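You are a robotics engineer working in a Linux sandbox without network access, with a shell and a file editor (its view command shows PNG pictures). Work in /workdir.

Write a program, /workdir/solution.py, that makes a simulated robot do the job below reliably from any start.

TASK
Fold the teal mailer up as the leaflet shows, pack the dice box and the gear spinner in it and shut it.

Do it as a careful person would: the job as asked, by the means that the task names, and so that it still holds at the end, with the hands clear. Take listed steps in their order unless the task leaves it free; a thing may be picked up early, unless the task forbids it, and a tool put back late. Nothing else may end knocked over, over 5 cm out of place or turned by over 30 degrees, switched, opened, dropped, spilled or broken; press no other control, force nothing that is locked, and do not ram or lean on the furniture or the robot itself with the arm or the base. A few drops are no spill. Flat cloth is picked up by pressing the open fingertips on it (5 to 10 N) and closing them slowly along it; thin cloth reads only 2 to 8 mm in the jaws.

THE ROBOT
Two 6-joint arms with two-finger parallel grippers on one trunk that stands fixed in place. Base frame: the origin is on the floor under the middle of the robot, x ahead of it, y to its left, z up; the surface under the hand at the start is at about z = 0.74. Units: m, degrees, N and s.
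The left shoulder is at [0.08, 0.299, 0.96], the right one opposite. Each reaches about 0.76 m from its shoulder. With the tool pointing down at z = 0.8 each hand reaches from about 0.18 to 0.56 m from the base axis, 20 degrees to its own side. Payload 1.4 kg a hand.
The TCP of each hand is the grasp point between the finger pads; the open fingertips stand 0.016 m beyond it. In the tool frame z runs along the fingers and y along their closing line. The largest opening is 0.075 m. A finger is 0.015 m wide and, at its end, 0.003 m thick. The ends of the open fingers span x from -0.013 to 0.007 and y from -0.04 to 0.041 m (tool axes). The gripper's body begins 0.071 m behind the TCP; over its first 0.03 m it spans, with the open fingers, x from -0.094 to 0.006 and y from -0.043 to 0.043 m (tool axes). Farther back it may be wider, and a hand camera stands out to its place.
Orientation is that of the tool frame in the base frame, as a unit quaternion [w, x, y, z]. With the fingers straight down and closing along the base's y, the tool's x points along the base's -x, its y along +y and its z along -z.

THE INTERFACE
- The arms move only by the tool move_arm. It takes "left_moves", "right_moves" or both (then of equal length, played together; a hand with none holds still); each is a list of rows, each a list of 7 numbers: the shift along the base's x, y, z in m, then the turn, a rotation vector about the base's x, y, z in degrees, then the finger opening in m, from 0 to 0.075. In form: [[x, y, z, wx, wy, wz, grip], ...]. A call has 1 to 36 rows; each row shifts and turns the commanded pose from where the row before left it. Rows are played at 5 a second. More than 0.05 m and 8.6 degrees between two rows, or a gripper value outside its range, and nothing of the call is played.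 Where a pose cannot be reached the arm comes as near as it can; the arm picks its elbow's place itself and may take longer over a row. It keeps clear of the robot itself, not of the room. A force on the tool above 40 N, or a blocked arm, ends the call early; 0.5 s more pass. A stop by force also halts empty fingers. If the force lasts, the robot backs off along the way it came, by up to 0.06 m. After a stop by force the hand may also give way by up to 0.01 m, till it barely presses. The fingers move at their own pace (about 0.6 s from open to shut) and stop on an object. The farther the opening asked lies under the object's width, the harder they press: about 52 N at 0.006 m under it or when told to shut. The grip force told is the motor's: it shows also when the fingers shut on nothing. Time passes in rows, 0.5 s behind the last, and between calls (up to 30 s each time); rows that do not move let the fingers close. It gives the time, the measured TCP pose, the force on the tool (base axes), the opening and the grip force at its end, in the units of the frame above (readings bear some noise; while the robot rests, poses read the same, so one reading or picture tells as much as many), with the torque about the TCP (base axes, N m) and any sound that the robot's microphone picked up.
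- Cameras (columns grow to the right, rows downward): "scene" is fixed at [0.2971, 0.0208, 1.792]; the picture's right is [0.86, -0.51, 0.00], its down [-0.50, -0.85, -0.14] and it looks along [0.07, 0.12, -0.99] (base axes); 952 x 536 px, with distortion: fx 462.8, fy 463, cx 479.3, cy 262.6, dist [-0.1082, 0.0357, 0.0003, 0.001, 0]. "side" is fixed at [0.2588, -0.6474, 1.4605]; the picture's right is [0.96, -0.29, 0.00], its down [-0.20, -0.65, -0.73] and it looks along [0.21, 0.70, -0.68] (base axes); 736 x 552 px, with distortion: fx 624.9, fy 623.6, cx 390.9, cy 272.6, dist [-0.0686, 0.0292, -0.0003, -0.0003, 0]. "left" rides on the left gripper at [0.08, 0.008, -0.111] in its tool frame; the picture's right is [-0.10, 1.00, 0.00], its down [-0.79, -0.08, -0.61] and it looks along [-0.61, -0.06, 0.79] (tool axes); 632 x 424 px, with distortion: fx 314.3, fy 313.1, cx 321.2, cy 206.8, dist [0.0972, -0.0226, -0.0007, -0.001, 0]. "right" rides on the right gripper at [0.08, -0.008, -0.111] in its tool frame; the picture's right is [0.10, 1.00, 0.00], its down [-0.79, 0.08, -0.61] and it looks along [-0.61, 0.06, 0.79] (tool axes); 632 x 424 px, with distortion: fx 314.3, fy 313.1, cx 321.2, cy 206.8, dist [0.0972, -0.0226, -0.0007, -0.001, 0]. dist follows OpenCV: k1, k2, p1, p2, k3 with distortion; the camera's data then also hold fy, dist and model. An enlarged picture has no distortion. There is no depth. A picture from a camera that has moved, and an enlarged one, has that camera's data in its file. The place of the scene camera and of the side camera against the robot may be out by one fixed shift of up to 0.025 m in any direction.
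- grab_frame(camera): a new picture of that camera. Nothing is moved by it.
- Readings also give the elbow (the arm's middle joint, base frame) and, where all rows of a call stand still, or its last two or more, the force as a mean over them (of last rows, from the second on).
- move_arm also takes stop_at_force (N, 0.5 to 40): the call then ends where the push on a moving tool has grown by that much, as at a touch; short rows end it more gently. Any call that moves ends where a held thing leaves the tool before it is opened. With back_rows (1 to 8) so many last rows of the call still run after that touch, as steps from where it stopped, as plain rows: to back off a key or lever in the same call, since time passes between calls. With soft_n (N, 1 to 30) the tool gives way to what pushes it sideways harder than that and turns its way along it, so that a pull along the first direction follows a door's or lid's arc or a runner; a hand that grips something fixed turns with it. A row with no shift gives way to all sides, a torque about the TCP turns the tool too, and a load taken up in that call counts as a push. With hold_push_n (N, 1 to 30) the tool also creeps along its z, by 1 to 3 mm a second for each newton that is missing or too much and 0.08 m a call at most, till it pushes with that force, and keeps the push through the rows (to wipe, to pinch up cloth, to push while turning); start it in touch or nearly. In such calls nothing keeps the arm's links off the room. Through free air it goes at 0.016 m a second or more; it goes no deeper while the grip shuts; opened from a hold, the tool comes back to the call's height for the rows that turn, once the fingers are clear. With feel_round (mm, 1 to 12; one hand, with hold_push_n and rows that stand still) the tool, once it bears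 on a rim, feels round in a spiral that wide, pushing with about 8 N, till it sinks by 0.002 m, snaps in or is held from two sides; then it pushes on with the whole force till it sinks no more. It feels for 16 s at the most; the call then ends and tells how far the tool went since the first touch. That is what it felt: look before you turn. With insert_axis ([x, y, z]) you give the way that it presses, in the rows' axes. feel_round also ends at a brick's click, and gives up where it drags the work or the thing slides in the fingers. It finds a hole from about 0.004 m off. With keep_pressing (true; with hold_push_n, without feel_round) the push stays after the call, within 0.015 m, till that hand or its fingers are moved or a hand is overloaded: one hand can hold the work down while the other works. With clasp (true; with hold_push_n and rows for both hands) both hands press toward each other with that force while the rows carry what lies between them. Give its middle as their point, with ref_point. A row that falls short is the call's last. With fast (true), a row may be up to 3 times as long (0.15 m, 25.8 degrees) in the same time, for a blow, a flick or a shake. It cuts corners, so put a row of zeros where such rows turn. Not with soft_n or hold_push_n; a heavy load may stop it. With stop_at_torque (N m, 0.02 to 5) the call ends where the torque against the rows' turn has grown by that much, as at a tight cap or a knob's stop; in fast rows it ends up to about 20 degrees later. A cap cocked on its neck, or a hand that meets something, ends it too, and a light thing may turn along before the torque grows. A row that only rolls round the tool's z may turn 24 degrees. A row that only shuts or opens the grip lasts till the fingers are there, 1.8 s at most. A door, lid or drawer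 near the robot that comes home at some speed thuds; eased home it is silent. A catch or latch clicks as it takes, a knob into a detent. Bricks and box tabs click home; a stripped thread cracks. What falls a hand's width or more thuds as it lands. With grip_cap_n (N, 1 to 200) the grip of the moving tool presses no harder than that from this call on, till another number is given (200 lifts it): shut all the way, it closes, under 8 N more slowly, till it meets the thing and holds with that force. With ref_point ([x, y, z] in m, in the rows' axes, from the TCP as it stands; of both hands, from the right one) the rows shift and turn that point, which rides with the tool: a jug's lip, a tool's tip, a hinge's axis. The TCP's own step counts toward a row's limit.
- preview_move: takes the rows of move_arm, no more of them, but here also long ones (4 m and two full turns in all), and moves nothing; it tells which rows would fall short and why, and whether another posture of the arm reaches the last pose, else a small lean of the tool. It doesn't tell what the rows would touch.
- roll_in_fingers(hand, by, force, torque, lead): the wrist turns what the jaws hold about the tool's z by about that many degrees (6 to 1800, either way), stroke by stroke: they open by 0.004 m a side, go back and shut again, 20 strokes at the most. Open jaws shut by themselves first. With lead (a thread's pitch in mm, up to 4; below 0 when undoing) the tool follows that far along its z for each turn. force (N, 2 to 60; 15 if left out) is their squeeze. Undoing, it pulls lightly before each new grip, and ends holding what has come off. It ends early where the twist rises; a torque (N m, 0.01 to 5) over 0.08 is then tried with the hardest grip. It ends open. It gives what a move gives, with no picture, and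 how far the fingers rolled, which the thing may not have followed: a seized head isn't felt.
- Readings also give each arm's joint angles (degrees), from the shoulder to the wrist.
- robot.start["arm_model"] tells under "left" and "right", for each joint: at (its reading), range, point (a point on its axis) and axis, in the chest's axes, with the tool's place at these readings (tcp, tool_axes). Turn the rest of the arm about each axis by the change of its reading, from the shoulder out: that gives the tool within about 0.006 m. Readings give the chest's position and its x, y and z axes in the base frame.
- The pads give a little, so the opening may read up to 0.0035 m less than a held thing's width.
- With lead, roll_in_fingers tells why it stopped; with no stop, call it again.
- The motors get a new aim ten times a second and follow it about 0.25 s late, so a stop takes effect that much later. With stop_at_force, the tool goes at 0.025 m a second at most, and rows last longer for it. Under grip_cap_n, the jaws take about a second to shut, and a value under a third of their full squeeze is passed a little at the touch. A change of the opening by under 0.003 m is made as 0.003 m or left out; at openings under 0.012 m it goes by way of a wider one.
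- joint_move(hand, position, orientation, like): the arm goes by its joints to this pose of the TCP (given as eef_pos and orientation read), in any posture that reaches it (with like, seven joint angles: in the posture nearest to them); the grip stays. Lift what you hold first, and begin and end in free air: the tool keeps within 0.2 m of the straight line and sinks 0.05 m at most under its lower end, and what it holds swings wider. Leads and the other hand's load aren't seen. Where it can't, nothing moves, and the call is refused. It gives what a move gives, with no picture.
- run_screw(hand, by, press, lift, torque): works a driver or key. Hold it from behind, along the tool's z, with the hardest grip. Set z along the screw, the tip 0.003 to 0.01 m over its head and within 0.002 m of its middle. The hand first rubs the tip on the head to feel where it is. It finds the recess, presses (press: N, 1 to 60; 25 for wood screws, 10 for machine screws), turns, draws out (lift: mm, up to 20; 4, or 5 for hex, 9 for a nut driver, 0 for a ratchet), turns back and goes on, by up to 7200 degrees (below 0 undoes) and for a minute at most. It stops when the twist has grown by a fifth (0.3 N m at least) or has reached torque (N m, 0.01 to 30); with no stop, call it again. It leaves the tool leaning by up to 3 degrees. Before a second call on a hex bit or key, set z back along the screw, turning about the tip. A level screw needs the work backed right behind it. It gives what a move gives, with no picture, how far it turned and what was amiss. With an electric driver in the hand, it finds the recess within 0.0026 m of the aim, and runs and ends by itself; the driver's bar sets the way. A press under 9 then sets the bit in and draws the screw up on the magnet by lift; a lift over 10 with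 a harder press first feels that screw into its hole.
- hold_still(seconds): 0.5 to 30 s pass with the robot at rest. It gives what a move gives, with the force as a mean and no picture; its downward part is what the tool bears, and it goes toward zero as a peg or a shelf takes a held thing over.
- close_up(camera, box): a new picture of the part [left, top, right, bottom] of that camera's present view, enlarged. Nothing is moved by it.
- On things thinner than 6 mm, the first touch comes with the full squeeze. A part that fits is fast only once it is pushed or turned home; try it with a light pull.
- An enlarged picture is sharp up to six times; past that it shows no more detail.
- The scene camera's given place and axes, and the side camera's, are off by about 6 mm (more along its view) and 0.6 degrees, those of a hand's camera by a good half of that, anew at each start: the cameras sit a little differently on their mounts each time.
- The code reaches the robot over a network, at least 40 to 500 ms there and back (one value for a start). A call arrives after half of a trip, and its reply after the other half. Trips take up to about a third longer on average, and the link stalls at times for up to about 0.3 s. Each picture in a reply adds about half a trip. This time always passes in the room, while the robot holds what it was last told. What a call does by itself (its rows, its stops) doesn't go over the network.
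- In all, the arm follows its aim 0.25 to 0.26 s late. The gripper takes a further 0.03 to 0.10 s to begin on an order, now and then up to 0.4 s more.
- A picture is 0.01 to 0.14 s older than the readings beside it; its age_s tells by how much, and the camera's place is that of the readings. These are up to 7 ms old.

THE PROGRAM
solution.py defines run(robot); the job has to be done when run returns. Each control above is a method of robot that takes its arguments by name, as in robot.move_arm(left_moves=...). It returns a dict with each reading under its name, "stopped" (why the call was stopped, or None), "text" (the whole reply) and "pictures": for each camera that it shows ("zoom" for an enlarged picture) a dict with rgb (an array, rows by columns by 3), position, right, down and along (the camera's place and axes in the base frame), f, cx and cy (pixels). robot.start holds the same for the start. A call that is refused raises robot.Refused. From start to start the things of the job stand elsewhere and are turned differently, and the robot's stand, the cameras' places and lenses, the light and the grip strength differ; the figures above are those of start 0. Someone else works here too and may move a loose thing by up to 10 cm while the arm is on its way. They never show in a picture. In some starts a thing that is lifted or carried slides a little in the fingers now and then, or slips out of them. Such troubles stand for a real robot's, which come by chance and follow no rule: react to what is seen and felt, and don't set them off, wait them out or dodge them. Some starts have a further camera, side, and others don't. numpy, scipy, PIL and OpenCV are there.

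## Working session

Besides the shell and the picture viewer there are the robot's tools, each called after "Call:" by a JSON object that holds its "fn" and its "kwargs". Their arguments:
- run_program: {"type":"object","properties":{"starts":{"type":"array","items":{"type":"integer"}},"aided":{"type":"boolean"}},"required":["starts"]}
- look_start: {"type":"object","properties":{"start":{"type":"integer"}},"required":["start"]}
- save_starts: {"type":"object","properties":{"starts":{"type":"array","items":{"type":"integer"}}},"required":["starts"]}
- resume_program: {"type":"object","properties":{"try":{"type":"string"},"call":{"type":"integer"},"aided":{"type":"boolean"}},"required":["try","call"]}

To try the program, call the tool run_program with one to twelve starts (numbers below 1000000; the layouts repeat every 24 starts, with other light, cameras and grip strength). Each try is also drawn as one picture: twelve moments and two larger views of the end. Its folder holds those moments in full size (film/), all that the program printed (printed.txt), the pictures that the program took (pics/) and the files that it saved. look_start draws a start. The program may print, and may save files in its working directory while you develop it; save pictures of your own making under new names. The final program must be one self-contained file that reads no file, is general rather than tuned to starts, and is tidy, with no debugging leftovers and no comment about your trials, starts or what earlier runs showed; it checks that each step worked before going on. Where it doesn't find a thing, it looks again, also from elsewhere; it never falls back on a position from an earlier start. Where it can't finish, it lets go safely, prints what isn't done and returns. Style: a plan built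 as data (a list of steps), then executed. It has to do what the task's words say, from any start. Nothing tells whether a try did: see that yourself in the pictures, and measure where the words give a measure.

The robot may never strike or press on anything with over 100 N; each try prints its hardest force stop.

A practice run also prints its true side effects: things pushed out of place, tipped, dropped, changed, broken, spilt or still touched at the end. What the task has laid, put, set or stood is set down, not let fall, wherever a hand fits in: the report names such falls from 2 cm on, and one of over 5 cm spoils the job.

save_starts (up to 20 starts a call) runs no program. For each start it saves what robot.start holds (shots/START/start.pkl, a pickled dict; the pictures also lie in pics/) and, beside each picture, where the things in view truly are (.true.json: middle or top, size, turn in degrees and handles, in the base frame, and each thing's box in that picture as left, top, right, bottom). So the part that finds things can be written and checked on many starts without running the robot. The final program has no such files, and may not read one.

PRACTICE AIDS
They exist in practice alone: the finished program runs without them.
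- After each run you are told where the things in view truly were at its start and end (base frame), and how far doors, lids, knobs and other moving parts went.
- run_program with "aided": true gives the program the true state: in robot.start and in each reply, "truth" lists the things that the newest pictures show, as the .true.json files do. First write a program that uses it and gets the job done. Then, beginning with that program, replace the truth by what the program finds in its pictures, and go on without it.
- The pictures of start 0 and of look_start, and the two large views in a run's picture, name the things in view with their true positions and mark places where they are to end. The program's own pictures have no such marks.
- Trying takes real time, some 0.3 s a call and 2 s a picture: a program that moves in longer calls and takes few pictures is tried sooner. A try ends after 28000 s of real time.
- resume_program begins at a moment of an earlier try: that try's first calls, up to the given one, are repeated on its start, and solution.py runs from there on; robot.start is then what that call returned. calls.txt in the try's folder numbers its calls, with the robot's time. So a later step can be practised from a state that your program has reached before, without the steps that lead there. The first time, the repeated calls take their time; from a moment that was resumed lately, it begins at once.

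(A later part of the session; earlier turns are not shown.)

```bash
cd /workdir && cat dev/steps.py
```

```text
# ---------------------------------------------------------------- folding

REST = at((240, -50, 130), tool(-45, 0, -10))


CORNER = (5, 0, 16)


def press_base(job, side, x, y, width, yaw=0):
    """Hold the mailer down with two fingertips, the hand leaning away toward yaw."""
    lean = tool(yaw, 0, -42)
    job.do({side: [at((x, y, 90), lean, CORNER, width), at((x, y, 12), lean, CORNER)]})
    job.do({side: [at((x, y, 3), lean, CORNER), stay(force=(0, 0, -15), point=CORNER, rows=3)]}, 0.05)


def let_go_base(job, side, yaw=0, away=0):
    lean, place = tool(yaw, 0, -42), job.where(side, CORNER) * [1, 1, 0]
    job.do({side: [stay(point=CORNER), at(place + [0, 0, 12], lean, CORNER), at(place + [*away * np.array(cos_sin(yaw)), 85], lean, CORNER), REST]})


def clamp(job, side, way, thickness=2.7):
    """Go astride the card and shut the fingers on it."""
    job.do({side: [way, stay(rows=2), stay(0, rows=5)]}, 0.08)
    if not thickness / 4 < job.arms[HAND[side]].width / MM < thickness + 3 or np.linalg.norm(job.lag(HAND[side])) > 9 * MM:
        raise Trouble(f"the {HAND[side]} hand has missed the card")


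def pinch_up(job, side, edge, outward, upright, roll=24):
    """Pinch a flat flap between its edge and the card behind its crease, and tip it up a little."""
    edge, outward = np.array([*edge, 0.0]), np.array([*outward, 0.0])
    axis = np.cross(outward, [0, 0, 1])
    sign, low = np.sign(upright[:, 1] @ outward), -1 if abs(upright[2, 0]) < 0.05 else 5
    level, outer, middle = turn(-3.5 * axis) @ upright, (low, 37.5 * sign, 16), (low, -8 * sign, 16)
    start = edge + 4 * outward
    job.do({side: [at(start + [0, 0, 60], level, outer, 75), at(start + [0, 0, 8], level, outer)]})
    job.do({side: [at(start + [0, 0, 1], level, outer), stay(force=(0, 0, -19), point=middle, rows=4)]}, 0.05)
    job.do({side: [stay(45, (0, 0, -19), middle, 5)]}, grip_cap_n=12)
    width = job.arms[HAND[side]].width / MM
    inner, parted = ((low, -sign * (w / 2 + 1.5), 16) for w in (width, min(width + 6, 75)))
    place = job.where(side, inner) * [1, 1, 0] + [0, 0, 2] - 3 * outward
    raised = turn(roll * axis) @ upright
    job.do({side: [at(place, raised, inner, force=(0, 0, -19), rows=5)]}, 0.2)
    job.do({side: [at(place, raised, parted, min(width + 6, 75), rows=3), at(place + [0, 0, 25], raised, parted), at(start + [0, 0, 55], upright, outer, 75)]})


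def slip_under(job, side, start, end, rotation, pad):
    """Feel for the table with the lower finger, then slide it under a tipped flap, just clear of the table lest it dig in."""
    job.do({side: [at((*start, 10), rotation, pad)]})
    job.do({side: [at((*start, 2), rotation, pad), stay(force=(0, 0, -4), point=pad, rows=2)]}, 0.05)
    z = job.where(side, pad)[2] + 2.2
    job.note(f"table at {z - 2.2:.1f}")
    job.do({side: [at((*start, z), rotation, pad, rows=2), at((*end, z), rotation, pad)]}, 0.04)
    job.note(f"under {job.where(side, pad).round(1)}")


def drag(job, tracks):
    """Slide what lies under the shut fingertips of one or both hands along tracks in the base frame."""
    down, along, up = {}, {}, {}
    for side, track in tracks.items():
        track = np.array(track) / MM
        back = (job.arms[HAND[side]].points[0] / MM - track)[:, :2]
        far = np.linalg.norm(back, axis=1).max()
        clear_of_trunk = np.arccos(np.clip((240 - track[:, 0].min()) / 130, -1, 0.2))
        yaw = np.clip(np.arctan2(back[3, 1], back[3, 0]), -clear_of_trunk, clear_of_trunk)
        lean = tool(np.degrees(yaw), 0, -np.clip((far - 400) / 4.5, 15, 42))
        ahead = np.gradient(track, axis=0)
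        ahead /= np.linalg.norm(ahead, axis=1)[:, None] + 1
        down[HAND[side]] = [at(track[0] + [0, 0, z], lean, CORNER, 0) for z in (70, 10)]
        along[HAND[side]] = [at(track[0], lean, CORNER, rows=3), stay(force=(0, 0, -9), point=CORNER, rows=2)]
        along[HAND[side]] += [at(p, lean, CORNER, force=4 * a - [0, 0, 9]) for p, a in zip(track[1:], ahead[1:])]
        up[HAND[side]] = [stay(point=CORNER, rows=2), at(track[-1] + [0, 0, 70], lean, CORNER)]
    job.move(down, 0.2)
    job.move(along, 0.08)
    job.move(up)


def stage(side, x, y, skew):
    """A pose of the mailer with its lid away from the robot, but for a skew toward this side."""
    return lying(x, -side * y, -90 - side * skew)


def off_stage(job):
    """The shift and the turn that the flat blank lacks for its back wall to be folded."""
    miss = gap(stage(job.lead, 0.385, 0.045, 31), job.pose)
    return miss[:2], np.degrees(miss[5])


def arrange(job, side):
    """Shift or swivel the flat blank toward its place. The fingertips slip a little, so they go a little farther."""
    shift, angle = off_stage(job)
    x, y = job.pose[:2, 3]
    if abs(angle) > 20:
        shift = np.zeros(2) if 0.33 < x < 0.45 and abs(y) < 0.08 else np.array([0.42 - x, -y])
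    length = np.linalg.norm(shift)
    if length > (0.012 if abs(angle) < 8 else 0.03):
        spots = {1 if 2 * y + shift[1] < 0 else -1: np.zeros(2)}
        target = nudged(job.pose, np.r_[shift, 0, 0, 0, 0] * min(1.2 + 0.01 / length, 0.12 / length))
    else:
        angle = np.clip(1.25 * angle + 5 * np.sign(angle), -70, 70)
        right = 95 * MM * np.array(cos_sin(-90 - yaw_of(job.pose) - angle / 2))
        spots, target = {1: right, -1: -right}, job.pose @ frame(turn([0, 0, angle]))
    drag(job, {s: [apply(blend(job.pose, target, t), [*spot, CARD]) for t in np.linspace(0, 1, 7)] for s, spot in spots.items()})
    job.stand_back()
    job.pose = search_mailer(job.look("scene"), blend(job.pose, target, 0.8), job.angles, range(-32, 33, 4))[0]


def tip_wing(job, side):
    pinch_up(job, side, (123.5, 172), (1, 0), tool(-90, 0, -24), 28)


def tip_front(job, side):
    pinch_up(job, side, (30, -112.2), (0, -1), tool(0, 0, -20), 29)


def tip_side(job, side):
    pinch_up(job, side, (209.6, -24), (1, 0), tool(-90, 0, -18), 27)


WING_GRIP = (90, 168, 1.3), turn([0, 0, 20]) @ turn([0, 90, 0]) @ tool(-90)


def raise_back(job, side):
    press_base(job, -side, 5, -36, 55, -65)
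    spatula, lower = turn([0, 0, 20]) @ turn([0, 65, 0]) @ tool(-90), (-1, -15, 16)
    job.do({side: [at((150, 188, 30), spatula, lower, 30)]})
    slip_under(job, side, (135, 184), (90, 168), spatula, lower)
    clamp(job, side, at(*WING_GRIP, grip=0, rows=5, on=folded("right wing", back=3, lid=2, wing=22)))
    job.note("shut")

    def swing(angle, along=0, down=0):
        c, s = cos_sin(angle)
        way = at(*WING_GRIP, on=folded("right wing", back=angle, lid=np.interp(angle, [0, 90, 115, 145], [2, 0, -10, -35]), wing=np.interp(angle, [20, 60], [22, 0])))
        way.force = along * np.array([0, -s, c]) - [0, 0, down]
        way.point = inverse(way.pose)[:3] @ folded("back", back=angle) @ [0.057, 0.1125, 0, 1]
        return way

    job.do({side: [swing(a, a / 30) for a in (*range(10, 91, 10), 75, 60, 48)]}, 0.08)
    job.note("half")
    let_go_base(job, -side, -65)
    job.pose = stage(side, 0.435, -0.02, 24)
    job.do({side: [swing(50)]}, 0.08)
    job.note("carried")
    press_base(job, -side, 5, -36, 55, -65)
    job.do({side: [swing(a, a / 30) for a in range(60, 101, 10)] + [swing(114, 3, 4)]}, 0.08)
    job.note("117")
    let_go_base(job, -side, -65, 50)
    job.note("free")
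    job.do({side: [swing(a, 0, 8) for a in (130, 145)]}, 0.08)
    job.call("hold_still", seconds=5)
    job.note("over")
    job.do({side: [swing(a, 0, (a - 80) / 15) for a in range(130, 79, -10)]}, 0.1)
    job.note("back")
    job.pose = stage(side, 0.44, 0, 0)
    job.do({side: [swing(80)]}, 0.08)
    job.note("there")
    job.do({side: [stay(40, rows=3), at((150, 190, 1.3), WING_GRIP[1], on=folded("lid", back=80)), at((220, 20, 130), tool(-20, 0, -50)), REST]})
    job.note("done")


class Push:
    """A fingertip that turns a flap about its crease, pushing square to it with as much force as it takes."""

    def __init__(self, job, side, name, spot, rotation, point, **angles):
        self.job, self.side, self.point, self.force = job, side, point, 2.0
        self.rotation = rotation if callable(rotation) else lambda angle: rotation
        flat = job.panel(side, name, **{**angles, name.replace(" ", "_"): 0})
        hinge, axis = crease_line(full(name))
        self.axis, self.normal = flat[:3, :3] @ axis, flat[:3, 2]
        spot = np.multiply([*spot, 0], MM)
        hinge = hinge + axis * (axis @ (spot - hinge))
        self.hinge, self.lever = apply(flat, hinge) / MM, flat[:3, :3] @ (spot - hinge) / MM

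    def way(self, angle, force=0):
        place = self.hinge + turn(self.axis * angle) @ self.lever
        return at(place, self.rotation(angle), self.point, force=force * turn(self.axis * (angle - 12)) @ self.normal)

    def felt(self):
        """The flap's angle, from where the fingertip is."""
        arm = self.job.where(self.side, self.point) - self.hinge
        return (np.degrees(np.arctan2(np.cross(self.lever, arm) @ self.axis, self.lever @ arm)) + 90) % 360 - 90

    def to(self, end, most=9, step=18):
        angle = self.felt()
        for _ in range(int((end - angle) / step) + 5):
            goal = min(angle + step, end)
            self.job.do({self.side: [self.way((angle + goal) / 2, self.force), self.way(goal, self.force)]}, 0.08)
            before, angle = angle, self.felt()
            self.job.trace(self, goal, angle)
            if angle > end - 3 or (self.force >= most and angle < before + 2):
                break
            self.force = float(np.clip(self.force + 0.15 * (goal - angle), 1, most))
        return angle

    def ease(self, end):
        """The ways that let the flap spring back slowly."""
        start = self.felt()
        return [self.way(start + t * (end - start), self.force * max(0, 1 - 1.3 * t)) for t in np.linspace(0.2, 1, 5)]


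def raise_front(job, side):
    scoop, pad = tool(22, 42), (-1, 13, 16)
    job.do({side: [at((26, -128, 25), scoop, pad, 26)]})
    press_base(job, -side, 14, 24, 0)
    slip_under(job, side, (26, -121), (26, -102), scoop, pad)
    push = Push(job, side, "front", (26, -99), lambda angle: tool(22, np.interp(angle, [70, 130], [42, 52])), pad)
    push.to(146, 7)
    job.call("hold_still", seconds=10)
    job.note("over")
    job.do({side: push.ease(72) + [at((30, -92, 75), scoop, pad), at((30, -120, 110), tool(0, 20), pad), REST]}, 0.12)
    let_go_base(job, -side)
    job.note("done")


def fold_ear(job, side, end):
    """Push the ear at the back (end 1) or front (end -1) round, low down; it springs back to about square."""
    if end > 0:
        lean = turning([15, 90, 160], [tool(-100, -46), tool(-105, -46), tool(-135, -46)])
    else:
        lean = turning([15, 75, 160], [turn([22, 0, 0]) @ tool(0, 0, -44), tool(10, 0, -44), tool(32, 0, -44)])
    first = lean(0)
    push = Push(job, side, "back ear" if end > 0 else "front ear", (118, 65.5 * end), lean, TIP)
    behind = push.hinge + push.lever - 17 * push.normal * [1, 1, 0]
    job.do({side: [at(behind + [35, 0, 70], first, grip=0), at(behind + [35, 0, 10], first), at(behind, first)]})
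    job.note("behind")
    push.to(164, 4, 24)
    job.call("hold_still", seconds=2)
    job.note("round")
    job.do({side: push.ease(60) + [at((135, 25 * end, 25), lean(75)), at((175, 10 * end, 90), lean(75))]}, 0.12)
    job.note("eased")


def front_grip(angle, height=46, **more):
    """The fingers astride the front wall, the hand leaning to its own side."""
    return at((30, -51.5 - height, 1.35), turn([90, 0, 0]) @ tool(0, 0, -40), on=folded("front", front=angle), **more)


WORKPLACE = stage(1, 0.417, 0, 0)


def carry(job, side):
    """Slide the mailer to where both hands reach all of it, by its front wall."""
    now = job.angle("front")
    job.do({side: [front_grip(now, 110, grip=45), front_grip(now, 70)]})
    clamp(job, side, front_grip(now))
    job.pose = WORKPLACE
    job.do({side: [front_grip(now)]}, 0.08)
    job.do({side: [stay(45, rows=3), front_grip(now, 110), REST]})
    job.note("carried")


def fold_ears(job, side):
    press_base(job, -side, 10, 0, 40)
    for end in (1, -1):
        fold_ear(job, side, end)
    job.do({side: [REST]})
    let_go_base(job, -side)
    job.note("ears")


def on_wall(outer, top, inner, reach, y=-10):
    """A spot on the outside of the inner wall and the way into the wall, with the side's creases at these angles."""
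    wall = folded("inner", outer=outer, top=top, inner=inner)
    return apply(wall, np.array([reach, y, 0]) * MM) / MM, wall[:3, 2]


def raise_side(job, side, hold):
    if job.angle("outer", side) > 35:
        return hold()
    scoop, pad = tool(-90, -42, -10), (-1, -39, 16)
    job.do({side: [at((228, -22, 30), scoop, pad, 75)]})
    hold()
    slip_under(job, side, (219, -22), (200, -22), scoop, pad)
    arc = [on_wall(a, 0, 0, reach, y) for a, reach, y in ((12, 194, -18), (25, 185, -10), (40, 165, -5), (50, 138, 0))]
    job.do({side: [at(spot, scoop, pad, force=1.5 * inward) for spot, inward in arc]}, 0.1)
    job.note("up")
    push = Push(job, side, "outer", (138, 0), scoop, pad)
    push.to(104, 8, 14)
    job.call("hold_still", seconds=3)
    job.note("stop")
    job.do({side: push.ease(45) + [at((175, -10, 115), scoop, pad)]}, 0.12)
    job.note("rest")


def ear_grip(angle, out=0, **more):
    """The fingers astride the back ear, leaning away from the lid."""
    way = at((111 + 0.6 * out, 85 + 0.8 * out, 1.35), turn([-90, 0, 0]) @ tool(0, 0, -38), on=folded("back ear", back=angle, back_ear=90), **more)
    if way.force.any():
        way.point = apply(inverse(way.pose), np.array([80, 41, 0]) * MM)
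    return way


def hold_back(job, side):
    """Set the back wall upright by its ear and hold the mailer down there."""
    now = job.angle("back")
    job.do({side: [ear_grip(now, 80, grip=40), ear_grip(now, 35)]})
    clamp(job, side, ear_grip(now))
    job.do({side: [ear_grip(angle, force=(0, 0, -force)) for angle, force in zip(np.linspace(now, 86, 4), (3, 6, 9, 12))]}, 0.05)
    job.angles["back"] = 86
    job.note("back held")


def let_go_back(job, side):
    job.do({side: [stay(rows=2), stay(30, rows=3), ear_grip(86, 70), REST]})


def shut_front(job, side):
    lean = tool(-45, 0, -33)
    push = Push(job, side, "front", (40, -95), lean, TIP)
    job.do({side: [at((60, -98, 90), lean, grip=0), push.way(48)]})
    push.to(100, 4)
    job.do({side: push.ease(65) + [at((70, -85, 100), lean)]}, 0.1)
    job.note("front shut")


def roll_side(job, side):
    def pusher(angles, force, reach=191):
        spot, inward = on_wall(*angles, reach)
        return at(spot, tool(-90, -42, -20), (-1, 39, 16), 75, force * inward)

    def pinch(angles, height, force, reach=195):
        (x, y, z), inward = on_wall(*angles, reach)
        width = np.hypot(85 - x, z - height)
        lean = np.degrees(np.arctan2(z - height, 85 - x))
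        return at((x, y, z), tool(-90, -lean, -25), (-1, width / 2 + 1.5, 16), width, force * inward)

    steps = ((88, 62, 25), 38), ((90, 75, 28), 35), ((90, 88, 35), 30), ((90, 90, 50), 26), ((90, 90, 65), 21), ((90, 90, 80), 18)
    if job.angle("top", side) + job.angle("inner", side) < 50:
        job.do({side: [at((215, -10, 130), tool(-90, -42, -20), (-1, 39, 16), 75), pusher((37, 0, 0), 0)]})
        job.do({side: [pusher(a, 1.5) for a in ((45, 5, 10), (60, 12, 15), (75, 15, 18), (85, 20, 20))]}, 0.1)
        job.note("again")
        job.do({side: [pusher(a, 2.5) for a in ((85, 40, 22), (85, 55, 22))]}, 0.08)
    else:
        def outer_finger(x, z, force=0):
            return at((x, -10, z), tool(-90, -52, -20), (-1, -39, 16), 75, (-force, 0, 0))

        job.do({side: [outer_finger(160, 100), outer_finger(145, 30)]})
        job.do({side: [outer_finger(122, 30, 1), outer_finger(105, 36, 3), outer_finger(86, 40, 4), stay(force=(-4, 0, 0), rows=2)]}, 0.06)
    job.note("bent")
    for angles, height in steps:
        job.do({side: [pinch(angles, height, 2)]}, 0.05)
        job.note(f"rolled{sum(angles)}")
    seat_side(job, side)


def seat_side(job, side):
    """Squeeze the rolled wall, rocking the hand to lift its tab over the floor, and draw the tab down into its slot."""
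    def astride(z, roll=0, **more):
        return at((79.85, -10, z), tool(-90, roll, -25), **more)

    for _ in range(4):
        job.do({side: [astride(19, -12, grip=0, rows=6), astride(19, rows=3)]})
        job.note("shut")
        if 6 < job.arms[HAND[side]].width / MM < 12:
            break
        job.do({side: [astride(19, 6, grip=26, rows=5)]})
    else:
        raise Trouble(f"the {HAND[side]} wall does not roll in")
    job.do({side: [stay(rows=3), astride(13, force=(0, 0, -12), rows=8), stay(force=(0, 0, -12), rows=2)]}, grip_cap_n=8)
    job.note("slid")
    job.do({side: [stay(rows=2), stay(35, rows=3), at((79.85, -30, 100), tool(-90, 0, -25)), REST]})
    job.note("side")


def click_side(job, side):
    """Press on the inner edge of the wall's top, which drives the tab into its slot and levels the top."""
    lean = tool(0, 10, 6)
    job.do({side: [at((76, -25, 100), lean, grip=0), at((76, -10, 72), lean)]})
    job.do({side: [at((76, -10, 61), lean), stay(force=(0, 0, -20), rows=6)]}, 0.05)
    job.note("pressed")
    if job.where(side)[2] > 58:
        job.pressed.add(HAND[side])
    job.do({side: [stay(rows=3), at((76, -20, 100), lean), REST]})


def side_grip(out=0, **more):
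    return at((79.85, -14 - 0.25 * out, 42 + out), tool(-90, 0, -42), **more)


def hold_side(job, side):
    job.do({side: [side_grip(50, grip=35)]})
    clamp(job, side, side_grip(), 9.4)
    job.do({side: [stay(force=(0, 0, -13), rows=2)]})
    job.note("side held")


def let_go_side(job, side):
    job.do({side: [stay(rows=2), stay(35, rows=3), side_grip(50), REST]})


def first_side(job, side):
    raise_side(job, side, lambda: press_base(job, -side, 25, 0, 0))
    shut_front(job, side)
    let_go_base(job, -side)
    hold_back(job, -side)
    roll_side(job, side)
    let_go_back(job, -side)


def second_side(job, side):
    raise_side(job, side, lambda: hold_side(job, -side))
    roll_side(job, side)
    let_go_side(job, -side)


def twist_wing(job, side):
    """Take the wing by its faces and turn it about its crease."""
    def grip(angle, out=0, **more):
        return at((100 + 0.75 * out, 170 + 0.65 * out, 1.35), turn([-90, 0, 0]) @ tool(0, 0, -50), on=job.panel(side, "wing", wing=angle), **more)

    now = job.angle("wing", side) + 15
    job.do({side: [grip(now, 90, grip=40), grip(now, 40)]})
    clamp(job, side, grip(now))
    job.note("gripped")
    job.do({side: [grip(angle) for angle in np.linspace(now, 112, 7)[1:]]})
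    job.note("twisted")
    job.do({side: [grip(angle) for angle in (95, 78, 62)] + [stay(35, rows=3), grip(62, 60)]})
    job.note("let go")


def flatten_wing(job, side):
    """Sweep the wing on with the front finger while the other one comes to back the lid, and squeeze it flat."""
    tilt = job.panel(side, "lid") @ inverse(folded("lid", back=90))
    lean = tool(0, 0, -70)

    def sweep(angle, reach=40, force=0):
        c, s = cos_sin(angle)
        width = np.interp(angle, [60, 85, 105, 120, 140, 160], [40, 58, 48, 38, 27, 14])
        return at((72.1 + reach * c, 51.5 - reach * s, 118), lean, (-1, width / 2 + 1.5, 16), width, (-force, 0, 0), on=tilt)

    job.do({side: [sweep(45, 90), sweep(35, 45)]})
    job.note("behind")
    job.do({side: [sweep(angle, force=1.5) for angle in range(60, 166, 15)]}, 0.06)
    job.note("round")
    job.do({side: [at((34, 50, 118), lean, grip=0, rows=4, on=tilt)]})
    job.call("hold_still", seconds=3)
    job.note("flat")
    job.do({side: [sweep(angle) for angle in range(160, 69, -15)] + [sweep(45, 80), REST]}, 0.1)
    job.note("wing")


def twist_tuck(job, side):
    def grip(lid, tuck, out=0, **more):
        return at((15 + 0.7 * out, 243 + 0.7 * out, 1.35), turn([-90, 0, 0]) @ tool(0, 0, -46), on=job.panel(side, "tuck", lid=lid, tuck=tuck), **more)

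    lid, now = job.angle("lid"), job.angle("tuck") + 15
    job.do({side: [grip(lid, now, 100, grip=45), grip(lid, now, 45)]})
    clamp(job, side, grip(lid, now))
    job.note("gripped")
    job.do({side: [grip(*angles) for angles in np.linspace((lid, now), (-48, 115), 8)[1:]]})
    job.call("hold_still", seconds=5)
    job.note("twisted")
    job.do({side: [grip(*angles) for angles in np.linspace((-48, 115), (-5, 62), 5)[1:]] + [stay(35, rows=3), grip(-5, 62, 70), REST]})
    job.note("tuck")


def press_side(job, side):
    """Hold the mailer down on the top of a side wall, clear of the lid's way."""
    lean = tool(0, 0, -62)
    job.do({side: [at((120, -5, 95), lean, CORNER, 55), at((79, -5, 85), lean, CORNER), at((79, -5, 70), lean, CORNER)]})
    job.do({side: [at((79, -5, 60.5), lean, CORNER, rows=2), stay(force=(0, 0, -14), point=CORNER, rows=3)]}, 0.05)
    job.note("side pressed")
    if job.where(side, CORNER)[2] < 55:
        raise Trouble(f"the {HAND[side]} hand has slipped off the wall")


def unpress_side(job, side):
    job.do({side: [stay(point=CORNER, rows=2), at((82, -5, 75), tool(0, 0, -62), CORNER), at((130, -5, 100), tool(0, 0, -62)), REST]})


def close_lid(job, side):
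    """With a fingertip on the tuck and the other on the lid, bend the tuck in and lead it behind the front wall."""
    def astride(lid, tuck, on_tuck, on_lid, near=28, slack=0):
        flap, top = job.panel(side, "tuck", lid=lid, tuck=tuck), job.panel(side, "lid", lid=lid)
        roll = max(5, lid + tuck / 2 - 90)
        across, depth = near * np.array(cos_sin(lid + tuck - 90 - roll))
        width = across + max(depth, 0) * np.tan(np.radians(max(lid - roll, 0))) + slack
        spot = apply(flap, np.array([0, 212.1 + near, 0]) * MM) / MM
        return at(spot, turn([roll, 0, 0]) @ tool(0, 0, -40), (3, width / 2 + 1, 16), width, on_tuck * flap[:3, 2] + on_lid * top[:3, 2])

    def pressing(lid, force):
        top = job.panel(side, "lid", lid=lid)
        return at(apply(top, np.array([0, 186, 0]) * MM) / MM, tool(0, 15, -40), (3, -31, 16), 60, force * top[:3, 2])

    lid, tuck = job.angle("lid"), job.angle("tuck")
    first = astride(lid, tuck - 12, 0, 0, slack=20)
    job.do({side: [at((130, -10, 220), tool(0, 8, -40), grip=40), Way(frame(None, (0, 0, 0.04)) @ first.pose, first.grip)]})
    job.do({side: [first]}, 0.08)
    job.note("above")
    for step in ((lid + 8, tuck + 5, 1, 0, 28, 15), (6, 78, 2, 0, 28, 8), (18, 88, 2.5, 0.7), (30, 97, 2.5, 1.5), (42, 107, 2.5, 2), (50, 113, 3, 2.5), (59, 113, 3, 2.5), (67, 110, 3, 3), (73, 104, 2, 3)):
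        job.do({side: [astride(*step)]}, 0.05)
        job.note(f"lid{step[0]:.0f}")
    for step in ((76, 3), (83, 5), (90, 8)):
        job.do({side: [pressing(*step)]}, 0.05)
        job.note(f"press{step[1]:.0f}")
    job.do({side: [stay(rows=2), at((30, -30, 130), tool(0, 15, -40)), REST]})
    job.note("closed")


def fold_wing(job, side):
    hold_side(job, -side)
    twist_wing(job, side)
    flatten_wing(job, side)
    let_go_side(job, -side)


def fold_tuck(job, side):
    hold_side(job, -side)
    twist_tuck(job, side)
    let_go_side(job, -side)


def shut(job, side):
    press_side(job, -side)
    close_lid(job, side)
    unpress_side(job, -side)


def press_lid(job, side):
    """Press on the lid near its crease and near its tuck: it is home if both lie level."""
    lean, heights = tool(-20, 0, -30), []
    job.do({side: [at((20, 0, 130), lean, grip=0)]})
    for y in (35, -35):
        job.do({side: [stay(), at((0, y, 90), lean)]})
        job.do({side: [at((0, y, 62), lean), stay(force=(0, 0, -10), rows=4)]}, 0.05)
        heights.append(job.where(side)[2])
        job.do({side: [stay(rows=2), at((0, y, 90), lean)]})
    job.note(f"heights {np.round(heights, 1)}")
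    if heights[1] < heights[0] + 3.5:
        job.pressed.add("lid")
    job.do({side: [REST]})
```

```bash
cd /workdir && cat dev/model.py dev/see.py dev/job.py
```

```text
# ---------------------------------------------------------------- the mailer's panels

def panel_table():
    """Each panel's parent, a point of its crease, the way it extends from there and its outline, in mm on the flat blank."""
    def both(half):
        return half + [(-x, y) for x, y in half[::-1]]

    table = {
        "base": (None, (0, 0), (0, 1), both([(83.2, -51.5), (83.2, 51.5)])),
        "front": ("base", (0, -51.5), (0, -1), both([(0.1, -101.2), (5.4, -102.6), (9.8, -107.1), (11.3, -112.2), (80.4, -112.2), (80.4, -51.5)])),
        "back": ("base", (0, 51.5), (0, 1), both([(80.4, 51.5), (80.4, 112.5)])),
        "lid": ("back", (0, 112.5), (0, 1), both([(72.6, 112.5), (72.6, 212.1)])),
        "tuck": ("lid", (0, 212.1), (0, 1), both([(67.3, 212.1), (67.3, 244), (65.6, 252.4), (60.8, 259.8), (53.4, 264.6), (45.1, 266.2)]))}
    ear = [(79.85, 54.8), (122.9, 54.8), (126.9, 58.8), (126.9, 94.5), (102.3, 108.7), (79.85, 110.1)]
    wing = [(72.1, 115.3), (82, 117), (88.9, 120), (97.6, 125.5), (106.2, 133.5), (115.7, 145.2), (123.5, 157.3), (123.5, 186.7), (72.1, 205.1)]
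    sided = {
        "front ear": ("front", 79.85, [(x, -y) for x, y in ear[::-1]]),
        "back ear": ("back", 79.85, ear),
        "wing": ("lid", 72.1, wing),
        "outer": ("base", 83.2, [(83.2, -51.4), (89.7, -52.9), (144.4, -52.9), (144.4, 52.9), (89.7, 52.9), (83.2, 51.4)]),
        "top": ("outer", 144.4, [(144.4, -48.6), (151.1, -48.3), (151.1, 48.3), (144.4, 48.6)]),
        "inner": ("top", 151.1, [(151.1, -48.3), (209.6, -45.6), (209.6, 45.6), (151.1, 48.3)])}
    for side, s in (("left", -1), ("right", 1)):
        for name, (parent, x, outline) in sided.items():
            parent = f"{side} {parent}" if parent in sided else parent
            table[f"{side} {name}"] = (parent, (s * x, 0), (s, 0), [(s * u, v) for u, v in outline[::s]])
    return table


PANELS = panel_table()
CREASES = [name for name in PANELS if name != "base"]


def crease_line(name):
    """A point on a panel's crease and the axis that it folds about, on the flat blank."""
    _, (x, y), (u, v), _ = PANELS[name]
    return np.array([x * MM, y * MM, CARD / 2]), np.array([v, -u, 0.0])


def panel_poses(pose, angles):
    """For each panel, the move that takes it from the flat blank to where it is."""
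    poses = {"base": pose}
    for name in CREASES:
        point, axis = crease_line(name)
        R = turn(axis * angles.get(name, 0))
        poses[name] = poses[PANELS[name][0]] @ frame(R, point - R @ point)
    return poses


# ---------------------------------------------------------------- seeing the mailer

def panel_rims():
    """Points on the panels' rims with their panel, their direction and whether the card is cut there; and the panels as rasters."""
    rasters = np.zeros((len(PANELS), 1200, 900), "u1")
    for raster, (_, _, _, outline) in zip(rasters, PANELS.values()):
        cv2.fillPoly(raster, [np.round((np.array(outline) * 2 + [450, 600]) * 16).astype("i4")], 1, shift=4)
    card, rims = rasters.max(0), []
    for k, (_, _, _, outline) in enumerate(PANELS.values()):
        for a, b in zip(np.array(outline), np.roll(outline, -1, 0)):
            length = np.linalg.norm(b - a)
            t, n = (b - a) / length, int(length / 6 + 0.3)
            for s in (np.arange(n) + 0.5) / max(n, 1):
                p = a + s * (b - a)
                column, row = np.round((p + [t[1], -t[0]]) * 2 + [450, 600]).astype(int)
                rims.append((*p * MM, CARD / 2, *t, 0, k, not card[row, column]))
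    rims = np.array(rims)
    return rims[:, :3], rims[:, 3:6], rims[:, 6].astype(int), rims[:, 7] > 0, rasters


RIM_POINT, RIM_ALONG, RIM_PANEL, RIM_CUT, RASTERS = panel_rims()


def carried_by(crease, name):
    return name is not None and (name == crease or carried_by(crease, PANELS[name][0]))


CARRIES = np.array([[carried_by(crease, name) for crease in CREASES] for name in PANELS])


def panel_stack(pose, angles):
    return np.array(list(panel_poses(pose, angles).values()))


def first_hit(stack, eye, points):
    """How far the first card lies along the rays from eye through the points, as a share of the points' distance."""
    origin = np.einsum("kji,kj->ki", stack[:, :3, :3], eye - stack[:, :3, 3])
    rays = (points - eye) @ stack[:, :3, :3]
    hits = []
    for face in (0, CARD):
        t = (face - origin[:, 2:]) / (rays[..., 2] + 1e-12)
        cells = np.clip((origin[:, None, :2] + t[..., None] * rays[..., :2]) * 2000 + [450.5, 600.5], 0, [899, 1199]).astype(int)
        hits.append(np.where((RASTERS[np.arange(len(stack))[:, None], cells[..., 1], cells[..., 0]] > 0) & (t > 0), t, np.inf))
    return np.min(hits, (0, 1))


def visible_rims(view, stack):
    """The rim points at which this view should show teal ending, at the card's outline or at a cut edge:
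    their places, pixels, outward normals, panels, and the pixels that a millimetre takes there."""
    eye, R = view.pose[:3, 3], stack[RIM_PANEL, :3, :3]
    middle = np.einsum("nij,nj->ni", R, RIM_POINT) + stack[RIM_PANEL, :3, 3]
    along, normal = np.einsum("nij,nj->ni", R, RIM_ALONG), R[:, :, 2]
    outward, distance = np.cross(along, normal), np.linalg.norm(eye - middle, axis=1)
    sight, scale = (eye - middle) / distance[:, None], view.f[0] * MM / distance
    across = np.cross(along, sight)
    across /= np.linalg.norm(across, axis=1)[:, None]
    thickness, depth = (across * normal).sum(1), (across * outward).sum(1)
    shown = first_hit(stack, eye, middle + CARD / 2 * outward) > 1 - CARD / distance
    cut = RIM_CUT & ((sight * outward).sum(1) > 0) & (np.abs(thickness) * scale * CARD / MM > 1.5)
    outline = np.flatnonzero(~cut & (np.abs(depth) > 0.08))
    cut = np.flatnonzero(cut & shown)
    index = np.r_[outline, cut, cut]
    face = np.r_[np.sign((sight * normal).sum(1))[outline], np.ones(len(cut)), -np.ones(len(cut))]
    ending = across[index] * np.r_[np.sign(depth[outline]), -np.sign(thickness[cut]), np.sign(thickness[cut])][:, None]
    points, n = middle[index] + normal[index] * face[:, None] * CARD / 2, len(outline)
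    keep = np.isfinite(first_hit(stack, eye, points - 1.5 * MM * ending))
    keep[:n] &= np.isinf(first_hit(stack, eye, points[:n] + 4 * MM * ending[:n])) & np.isinf(first_hit(stack, eye, points[:n] + (CARD * np.abs(thickness[outline]) + 0.5 * MM)[:, None] * ending[:n]))
    keep[:n] &= np.abs(first_hit(stack, eye, points[:n] - 0.8 * MM * ending[:n]) - 1) < 15 * MM / distance[outline]
    pixels, normals = edge_normals(view, points, along[index], ending)
    keep &= view.sample(pixels[:, None], view.free)[:, 0] > 0.99
    return points[keep], pixels[keep], normals[keep], RIM_PANEL[index][keep], scale[index][keep]


def teal_ends(view, pixels, normals, reach):
    """How far along each normal the teal ends, in pixels; nan where it does not."""
    steps = np.arange(-reach - 2, reach + 2.01, 0.5)
    line = pixels[:, None] + steps[None, :, None] * normals[:, None]
    value, share = view.sample(line, view.green), view.sample(line, view.teal)
    ends = (share[:, :-8] > 0.55) & (share[:, 8:] < 0.45) | (share[:, :-8] > 0.55) & (share[:, 6:-2] < 0.45)
    fall = np.where(ends, value[:, 2:-6] - value[:, 6:-2], -1) / (1 + (steps[4:-4] / reach) ** 2)
    k, height = peak(np.nan_to_num(fall, nan=-1))
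    return np.where(height > 0, 0.5 * k - reach, np.nan)


def likeness(views, pose, angles):
    """How well the views bear out this shape: by the teal that it covers and by the rims that are where it has them."""
    stack, score = panel_stack(pose, angles), 0
    for view in views:
        cover = np.zeros(view.coarse.shape, "u1")
        for T, (_, _, _, outline) in zip(stack, PANELS.values()):
            corners = view.project(apply(T, np.c_[outline, np.full(len(outline), 1.35)] * MM))
            cv2.fillPoly(cover, [np.round((corners - 1.5) * 4).astype("i4")], 1, shift=4)
        _, pixels, normals, _, scale = visible_rims(view, stack)
        if len(pixels):
            share = view.sample(pixels[:, None] + (np.arange(-2.4, 3.7, 0.6) * scale[:, None])[..., None] * normals[:, None], view.teal)
            fall = (np.maximum.accumulate(share, 1) - share).max(1)
            score += np.nansum(np.minimum(fall, 0.6) / 0.6 - 0.4)
        score += view.coarse[cover > 0].sum() * (4 * np.linalg.norm(view.pose[:3, 3] - pose[:3, 3]) / view.f[0] / MM) ** 2 / 60
    return score


def fit_shape(views, pose, angles, pose_spread, spreads, view_spreads, reaches):
    """Fit the mailer's pose, its crease angles and the views' poses to the rims; reaches are in mm.
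    Gives the pose, the angles, their uncertainty and, for each panel, how many rim points fit and how many there are."""
    prior = np.r_[pose_spread, np.radians([spreads[c] for c in CREASES]), np.ravel(view_spreads)] ** -2.0
    total, n = np.zeros(len(prior)), 6 + len(CREASES)
    for reach in reaches:
        stack, rows, misses, counts = panel_stack(pose, angles), [], [], 0
        hinges = np.array([apply(T, crease_line(c)[0]) for T, c in zip(stack[1:], CREASES)])
        axes = np.array([T[:3, :3] @ crease_line(c)[1] for T, c in zip(stack[1:], CREASES)])
        for i, view in enumerate(views):
            points, pixels, normals, panels, scale = visible_rims(view, stack)
            miss = teal_ends(view, pixels, normals, max(2, round(reach * np.median(scale)))) / scale if len(points) else scale
            J, slope = np.zeros((len(points), len(prior))), pixel_slope(view, points, normals) / scale[:, None]
            J[:, :6] = np.c_[slope, np.cross(points - pose[:3, 3], slope)]
            J[:, 6:n] = np.einsum("ci,nci->nc", axes, np.cross(points[:, None] - hinges, slope[:, None])) * CARRIES[panels]
            J[:, n + 6 * i:n + 6 * i + 6] = -np.c_[slope, np.cross(points - view.pose[:3, 3], slope)]
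            rows.append(J[np.isfinite(miss)])
            misses.append(miss[np.isfinite(miss)])
            counts += np.array([np.bincount(panels, w, len(PANELS)) for w in (np.abs(miss) < 1.2, None)])
        J, miss, step = np.vstack(rows), np.concatenate(misses), np.zeros(len(prior))
        for width in np.maximum(0.5, reach / np.array([2, 3, 4, 6, 6])):
            w = 1 / (1 + ((miss - J @ step) / width) ** 2) / (3 * width) ** 2
            H = J.T @ (J * w[:, None]) + np.diag(prior)
            step = np.linalg.solve(H, J.T @ (w * miss) - prior * total)
        total += step
        pose = nudged(pose, step[:6])
        angles = {c: angles[c] + np.degrees(d) for c, d in zip(CREASES, step[6:n])}
        for view, d in zip(views, step[n:].reshape(-1, 6)):
            view.pose = nudged(view.pose, d)
    return pose, angles, dict(zip(CREASES, np.degrees(np.sqrt(np.diag(np.linalg.inv(H))[6:n])))), counts


def scan_creases(views, pose, angles, spreads, ranges):
    """Try these creases through their ranges, twice over, and keep the angles that the views bear out best."""
    best = dict(angles)
    for share, step in ((1, 3), (0.4, 2)):
        for crease, reach in ranges.items():
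            tries = best[crease] + np.arange(-share * reach, share * reach + 1, step)
            tries = tries[(tries > (-60 if crease == "lid" else -8)) & (tries < 135)]
            best[crease] = max([*tries, best[crease]], key=lambda a: likeness(views, pose, {**best, crease: a}) - min(1.5 * ((a - angles[crease]) / spreads[crease]) ** 2, 12))
    return best


Shape = namedtuple("Shape", "likeness share pose angles spreads")


def measure(views, pose, angles, spreads):
    """The mailer's shape near the expected one, with its likeness to the views and the share of its rim that fits them."""
    views, loose = [copy.copy(view) for view in views], [VIEW_SPREAD] * len(views)
    pose = fit_shape(views, pose, angles, POSE_SPREAD, spreads, np.multiply(loose, 1e-3), (16, 12, 9, 7, 5, 4))[0]
    ranges = {c: 2.5 * spreads[c] for c in CREASES if spreads[c] > 5}
    for _ in range(2):
        angles = scan_creases(views, pose, angles, spreads, ranges)
        pose, angles, _, (fitting, shown) = fit_shape(views, pose, angles, POSE_SPREAD, {c: min(spreads[c], 8) for c in CREASES}, loose, (6, 4, 3, 2, 2))
        ranges = {c: 70 for k, c in enumerate(CREASES, 1) if fitting[k] < 0.4 * shown[k] - 2 and spreads[c] > 1}
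        if not ranges:
            break
    return Shape(likeness(views, pose, angles), fitting.sum() / max(shown.sum(), 100), pose, angles, spreads)


def table_map(view, image, cell=3 * MM, z=TABLE):
    """An image of the view as seen from straight above, over the whole work area: rows run along x, columns along y."""
    x, y = np.meshgrid(np.arange(0, 0.95, cell), np.arange(-0.66, 0.66, cell), indexing="ij")
    return np.nan_to_num(view.sample(view.project(np.dstack([x, y, np.full_like(x, z)])), image))


def search_mailer(view, pose, angles, turns):
    """The pose, turned by one of turns and shifted anywhere on the table, at which the mailer's outline covers the most teal, and how much."""
    seen, found = table_map(view, (2 * view.teal - 1) * view.free), []
    for a in turns:
        turned = pose @ frame(turn([0, 0, a]))
        cover = np.zeros((201, 201), "u1")
        for T, (_, _, _, outline) in zip(panel_stack(turned, angles), PANELS.values()):
            corners = view.on_level(view.project(apply(T, np.c_[outline, np.zeros(len(outline))] * MM)), TABLE)
            cv2.fillPoly(cover, [np.round(((corners - pose[:3, 3])[:, 1::-1] / (3 * MM) + 100) * 16).astype("i4")], 1, shift=4)
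        _, score, _, (column, row) = cv2.minMaxLoc(cv2.filter2D(seen, -1, cover.astype("f4"), borderType=cv2.BORDER_CONSTANT))
        found.append((frame(turned[:3, :3], [3 * MM * row, 3 * MM * column - 0.66, TABLE]), score))
    return max(found, key=lambda pair: pair[1])


# ---------------------------------------------------------------- moves in the mailer's frame
# x runs to the mailer's right, y toward its lid; places are in mm. Moves are written for the
# right hand (side 1) and mirrored for the left hand (side -1).

HAND = {1: "right", -1: "left"}
TIP = (-1, 0, 16)


def tool(yaw, roll=0, pitch=0):
    """Fingers down with the camera toward yaw, then turned about the tool's x and y."""
    return turn([0, 0, yaw]) @ np.diag([1.0, -1, -1]) @ turn([roll, 0, 0]) @ turn([0, pitch, 0])


def at(place, rotation, point=TIP, grip=None, force=(0, 0, 0), rows=1, on=None):
    """A waypoint that puts a point of the tool at a place of the mailer, or of a folded panel (on)."""
    pose = frame(rotation, (np.array(place, float) - rotation @ point) * MM)
    return Way(pose if on is None else on @ pose, None if grip is None else grip * MM, force, np.array(point) * MM, rows)


def stay(grip=None, force=(0, 0, 0), point=TIP, rows=1):
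    return Way(None, None if grip is None else grip * MM, force, np.array(point) * MM, rows)


def full(name):
    return name if name in PANELS else "right " + name.replace("_", " ")


def folded(name, **angles):
    """A panel's pose in the mailer's frame; the keywords name creases on the right side."""
    return panel_poses(np.eye(4), {full(k): v for k, v in angles.items()})[full(name)]


def turning(angles, rotations):
    """The tool's rotation as a function of a flap's angle, through the given ones."""
    between = Slerp(angles, Rotation.from_matrix(np.array(rotations)))
    return lambda angle: between(np.clip(angle, angles[0], angles[-1])).as_matrix()


def cos_sin(angle):
    return np.cos(np.radians(angle)), np.sin(np.radians(angle))


def lying(x, y, yaw):
    return frame(turn([0, 0, yaw]), [x, y, TABLE])


def yaw_of(T):
    return np.degrees(np.arctan2(T[1, 0], T[0, 0]))


def around(pose, margin, *shapes):
    """Points that enclose the mailer, with its creases as in any of the shapes, by a margin in mm."""
    corners = np.vstack([apply(T, np.c_[outline, np.zeros(len(outline))] * MM)
                         for angles in shapes for T, (_, _, _, outline) in zip(panel_stack(pose, angles), PANELS.values())])
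    return (corners[:, None] + np.vstack([np.eye(3), -np.eye(3)]) * margin * MM).reshape(-1, 3)


LOOKOUT = {HAND[side]: [at((350, -245 * side, 1035), tool(-109 * side, 0, -40), grip=75)] for side in HAND}
POSE_SPREAD = np.r_[0.01, 0.01, 0.0003, np.radians([0.15, 0.15, 6])]
VIEW_SPREAD = np.r_[[1 * MM] * 3, np.radians([0.15] * 3)]


class Job(Rig):
    """The hands at work on the mailer, whose pose and crease angles are as last seen."""

    def __init__(self, robot):
        super().__init__(robot)
        self.pose = lying(0.42, 0, 0)
        self.angles = dict.fromkeys(CREASES, 0.0)
        self.spreads = dict.fromkeys(CREASES, 1.0)
        self.lead = 1
        self.surveyed = False
        self.places = {}
        self.held = {}
        self.pressed = set()

    def crease(self, name, side):
        name = name.replace("_", " ")
        return name if name in PANELS else f"{HAND[side]} {name}"

    def stand_back(self):
        self.move(LOOKOUT, 0.3, grip_cap_n=200)
        self.anchor()

    def see(self, side=1, outcomes=()):
        """Measure the mailer with the scene camera and both hands' cameras. Its creases are as they were
        or as in one of the outcomes, each of which gives some creases' angles and by how much they may differ."""
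        guesses = [[{**known, **{self.crease(name, side): change[k] for name, change in outcome.items()}}
                    for k, known in enumerate((self.angles, self.spreads))] for outcome in (*outcomes, {})]
        self.stand_back()
        for turns in ((), range(-40, 41, 4), range(-180, 180, 4)):
            for _ in range(2 if turns else 0):
                view = self.look("scene")
                self.pose = max((search_mailer(view, self.pose, angles, turns) for angles, _ in guesses), key=lambda found: found[1])[0]
            views = [self.look(camera, around(self.pose, 25, guesses[0][0], self.angles)) for camera in self.lenses]
            shapes = [measure(views, self.pose, *guess) for guess in guesses]
            shape = max(shapes, key=lambda other: other.likeness + 45 * (other is shapes[0]))
            if shape.share > 0.55:
                self.pose, self.angles = lying(*shape.pose[:2, 3], yaw_of(shape.pose)), shape.angles
                self.spreads = {crease: min(spread, 5) for crease, spread in shape.spreads.items()}
                return
        raise Trouble("the mailer cannot be made out")

    def placed(self, side, way):
        across, swap = np.diag([side, 1, 1, 1.0]), np.diag([1, side, 1, 1.0])
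        pose = None if way.pose is None else self.pose @ across @ way.pose @ swap
        return Way(pose, way.grip, self.pose[:3, :3] @ (way.force * [side, 1, 1]), way.point * [1, side, 1], way.rows)

    def do(self, paths, speed=0.15, **options):
        return self.move({HAND[s]: [self.placed(s, way) for way in path] for s, path in paths.items()}, speed, **options)

    def where(self, side, point=TIP):
        """Where a point of the tool is now, mirrored like the moves."""
        T = inverse(self.pose) @ self.arms[HAND[side]].pose
        return apply(T, np.multiply(point, [1, side, 1]) * MM) * [side, 1, 1] / MM

    def angle(self, name, side=1):
        return self.angles[self.crease(name, side)]

    def panel(self, side, name, **angles):
        """A panel's pose as last seen, or with other crease angles, mirrored like the moves."""
        seen = {crease: self.angle(crease.replace("right ", ""), side) for crease in CREASES if "left" not in crease}
        return folded(name, **{**seen, **angles})
```

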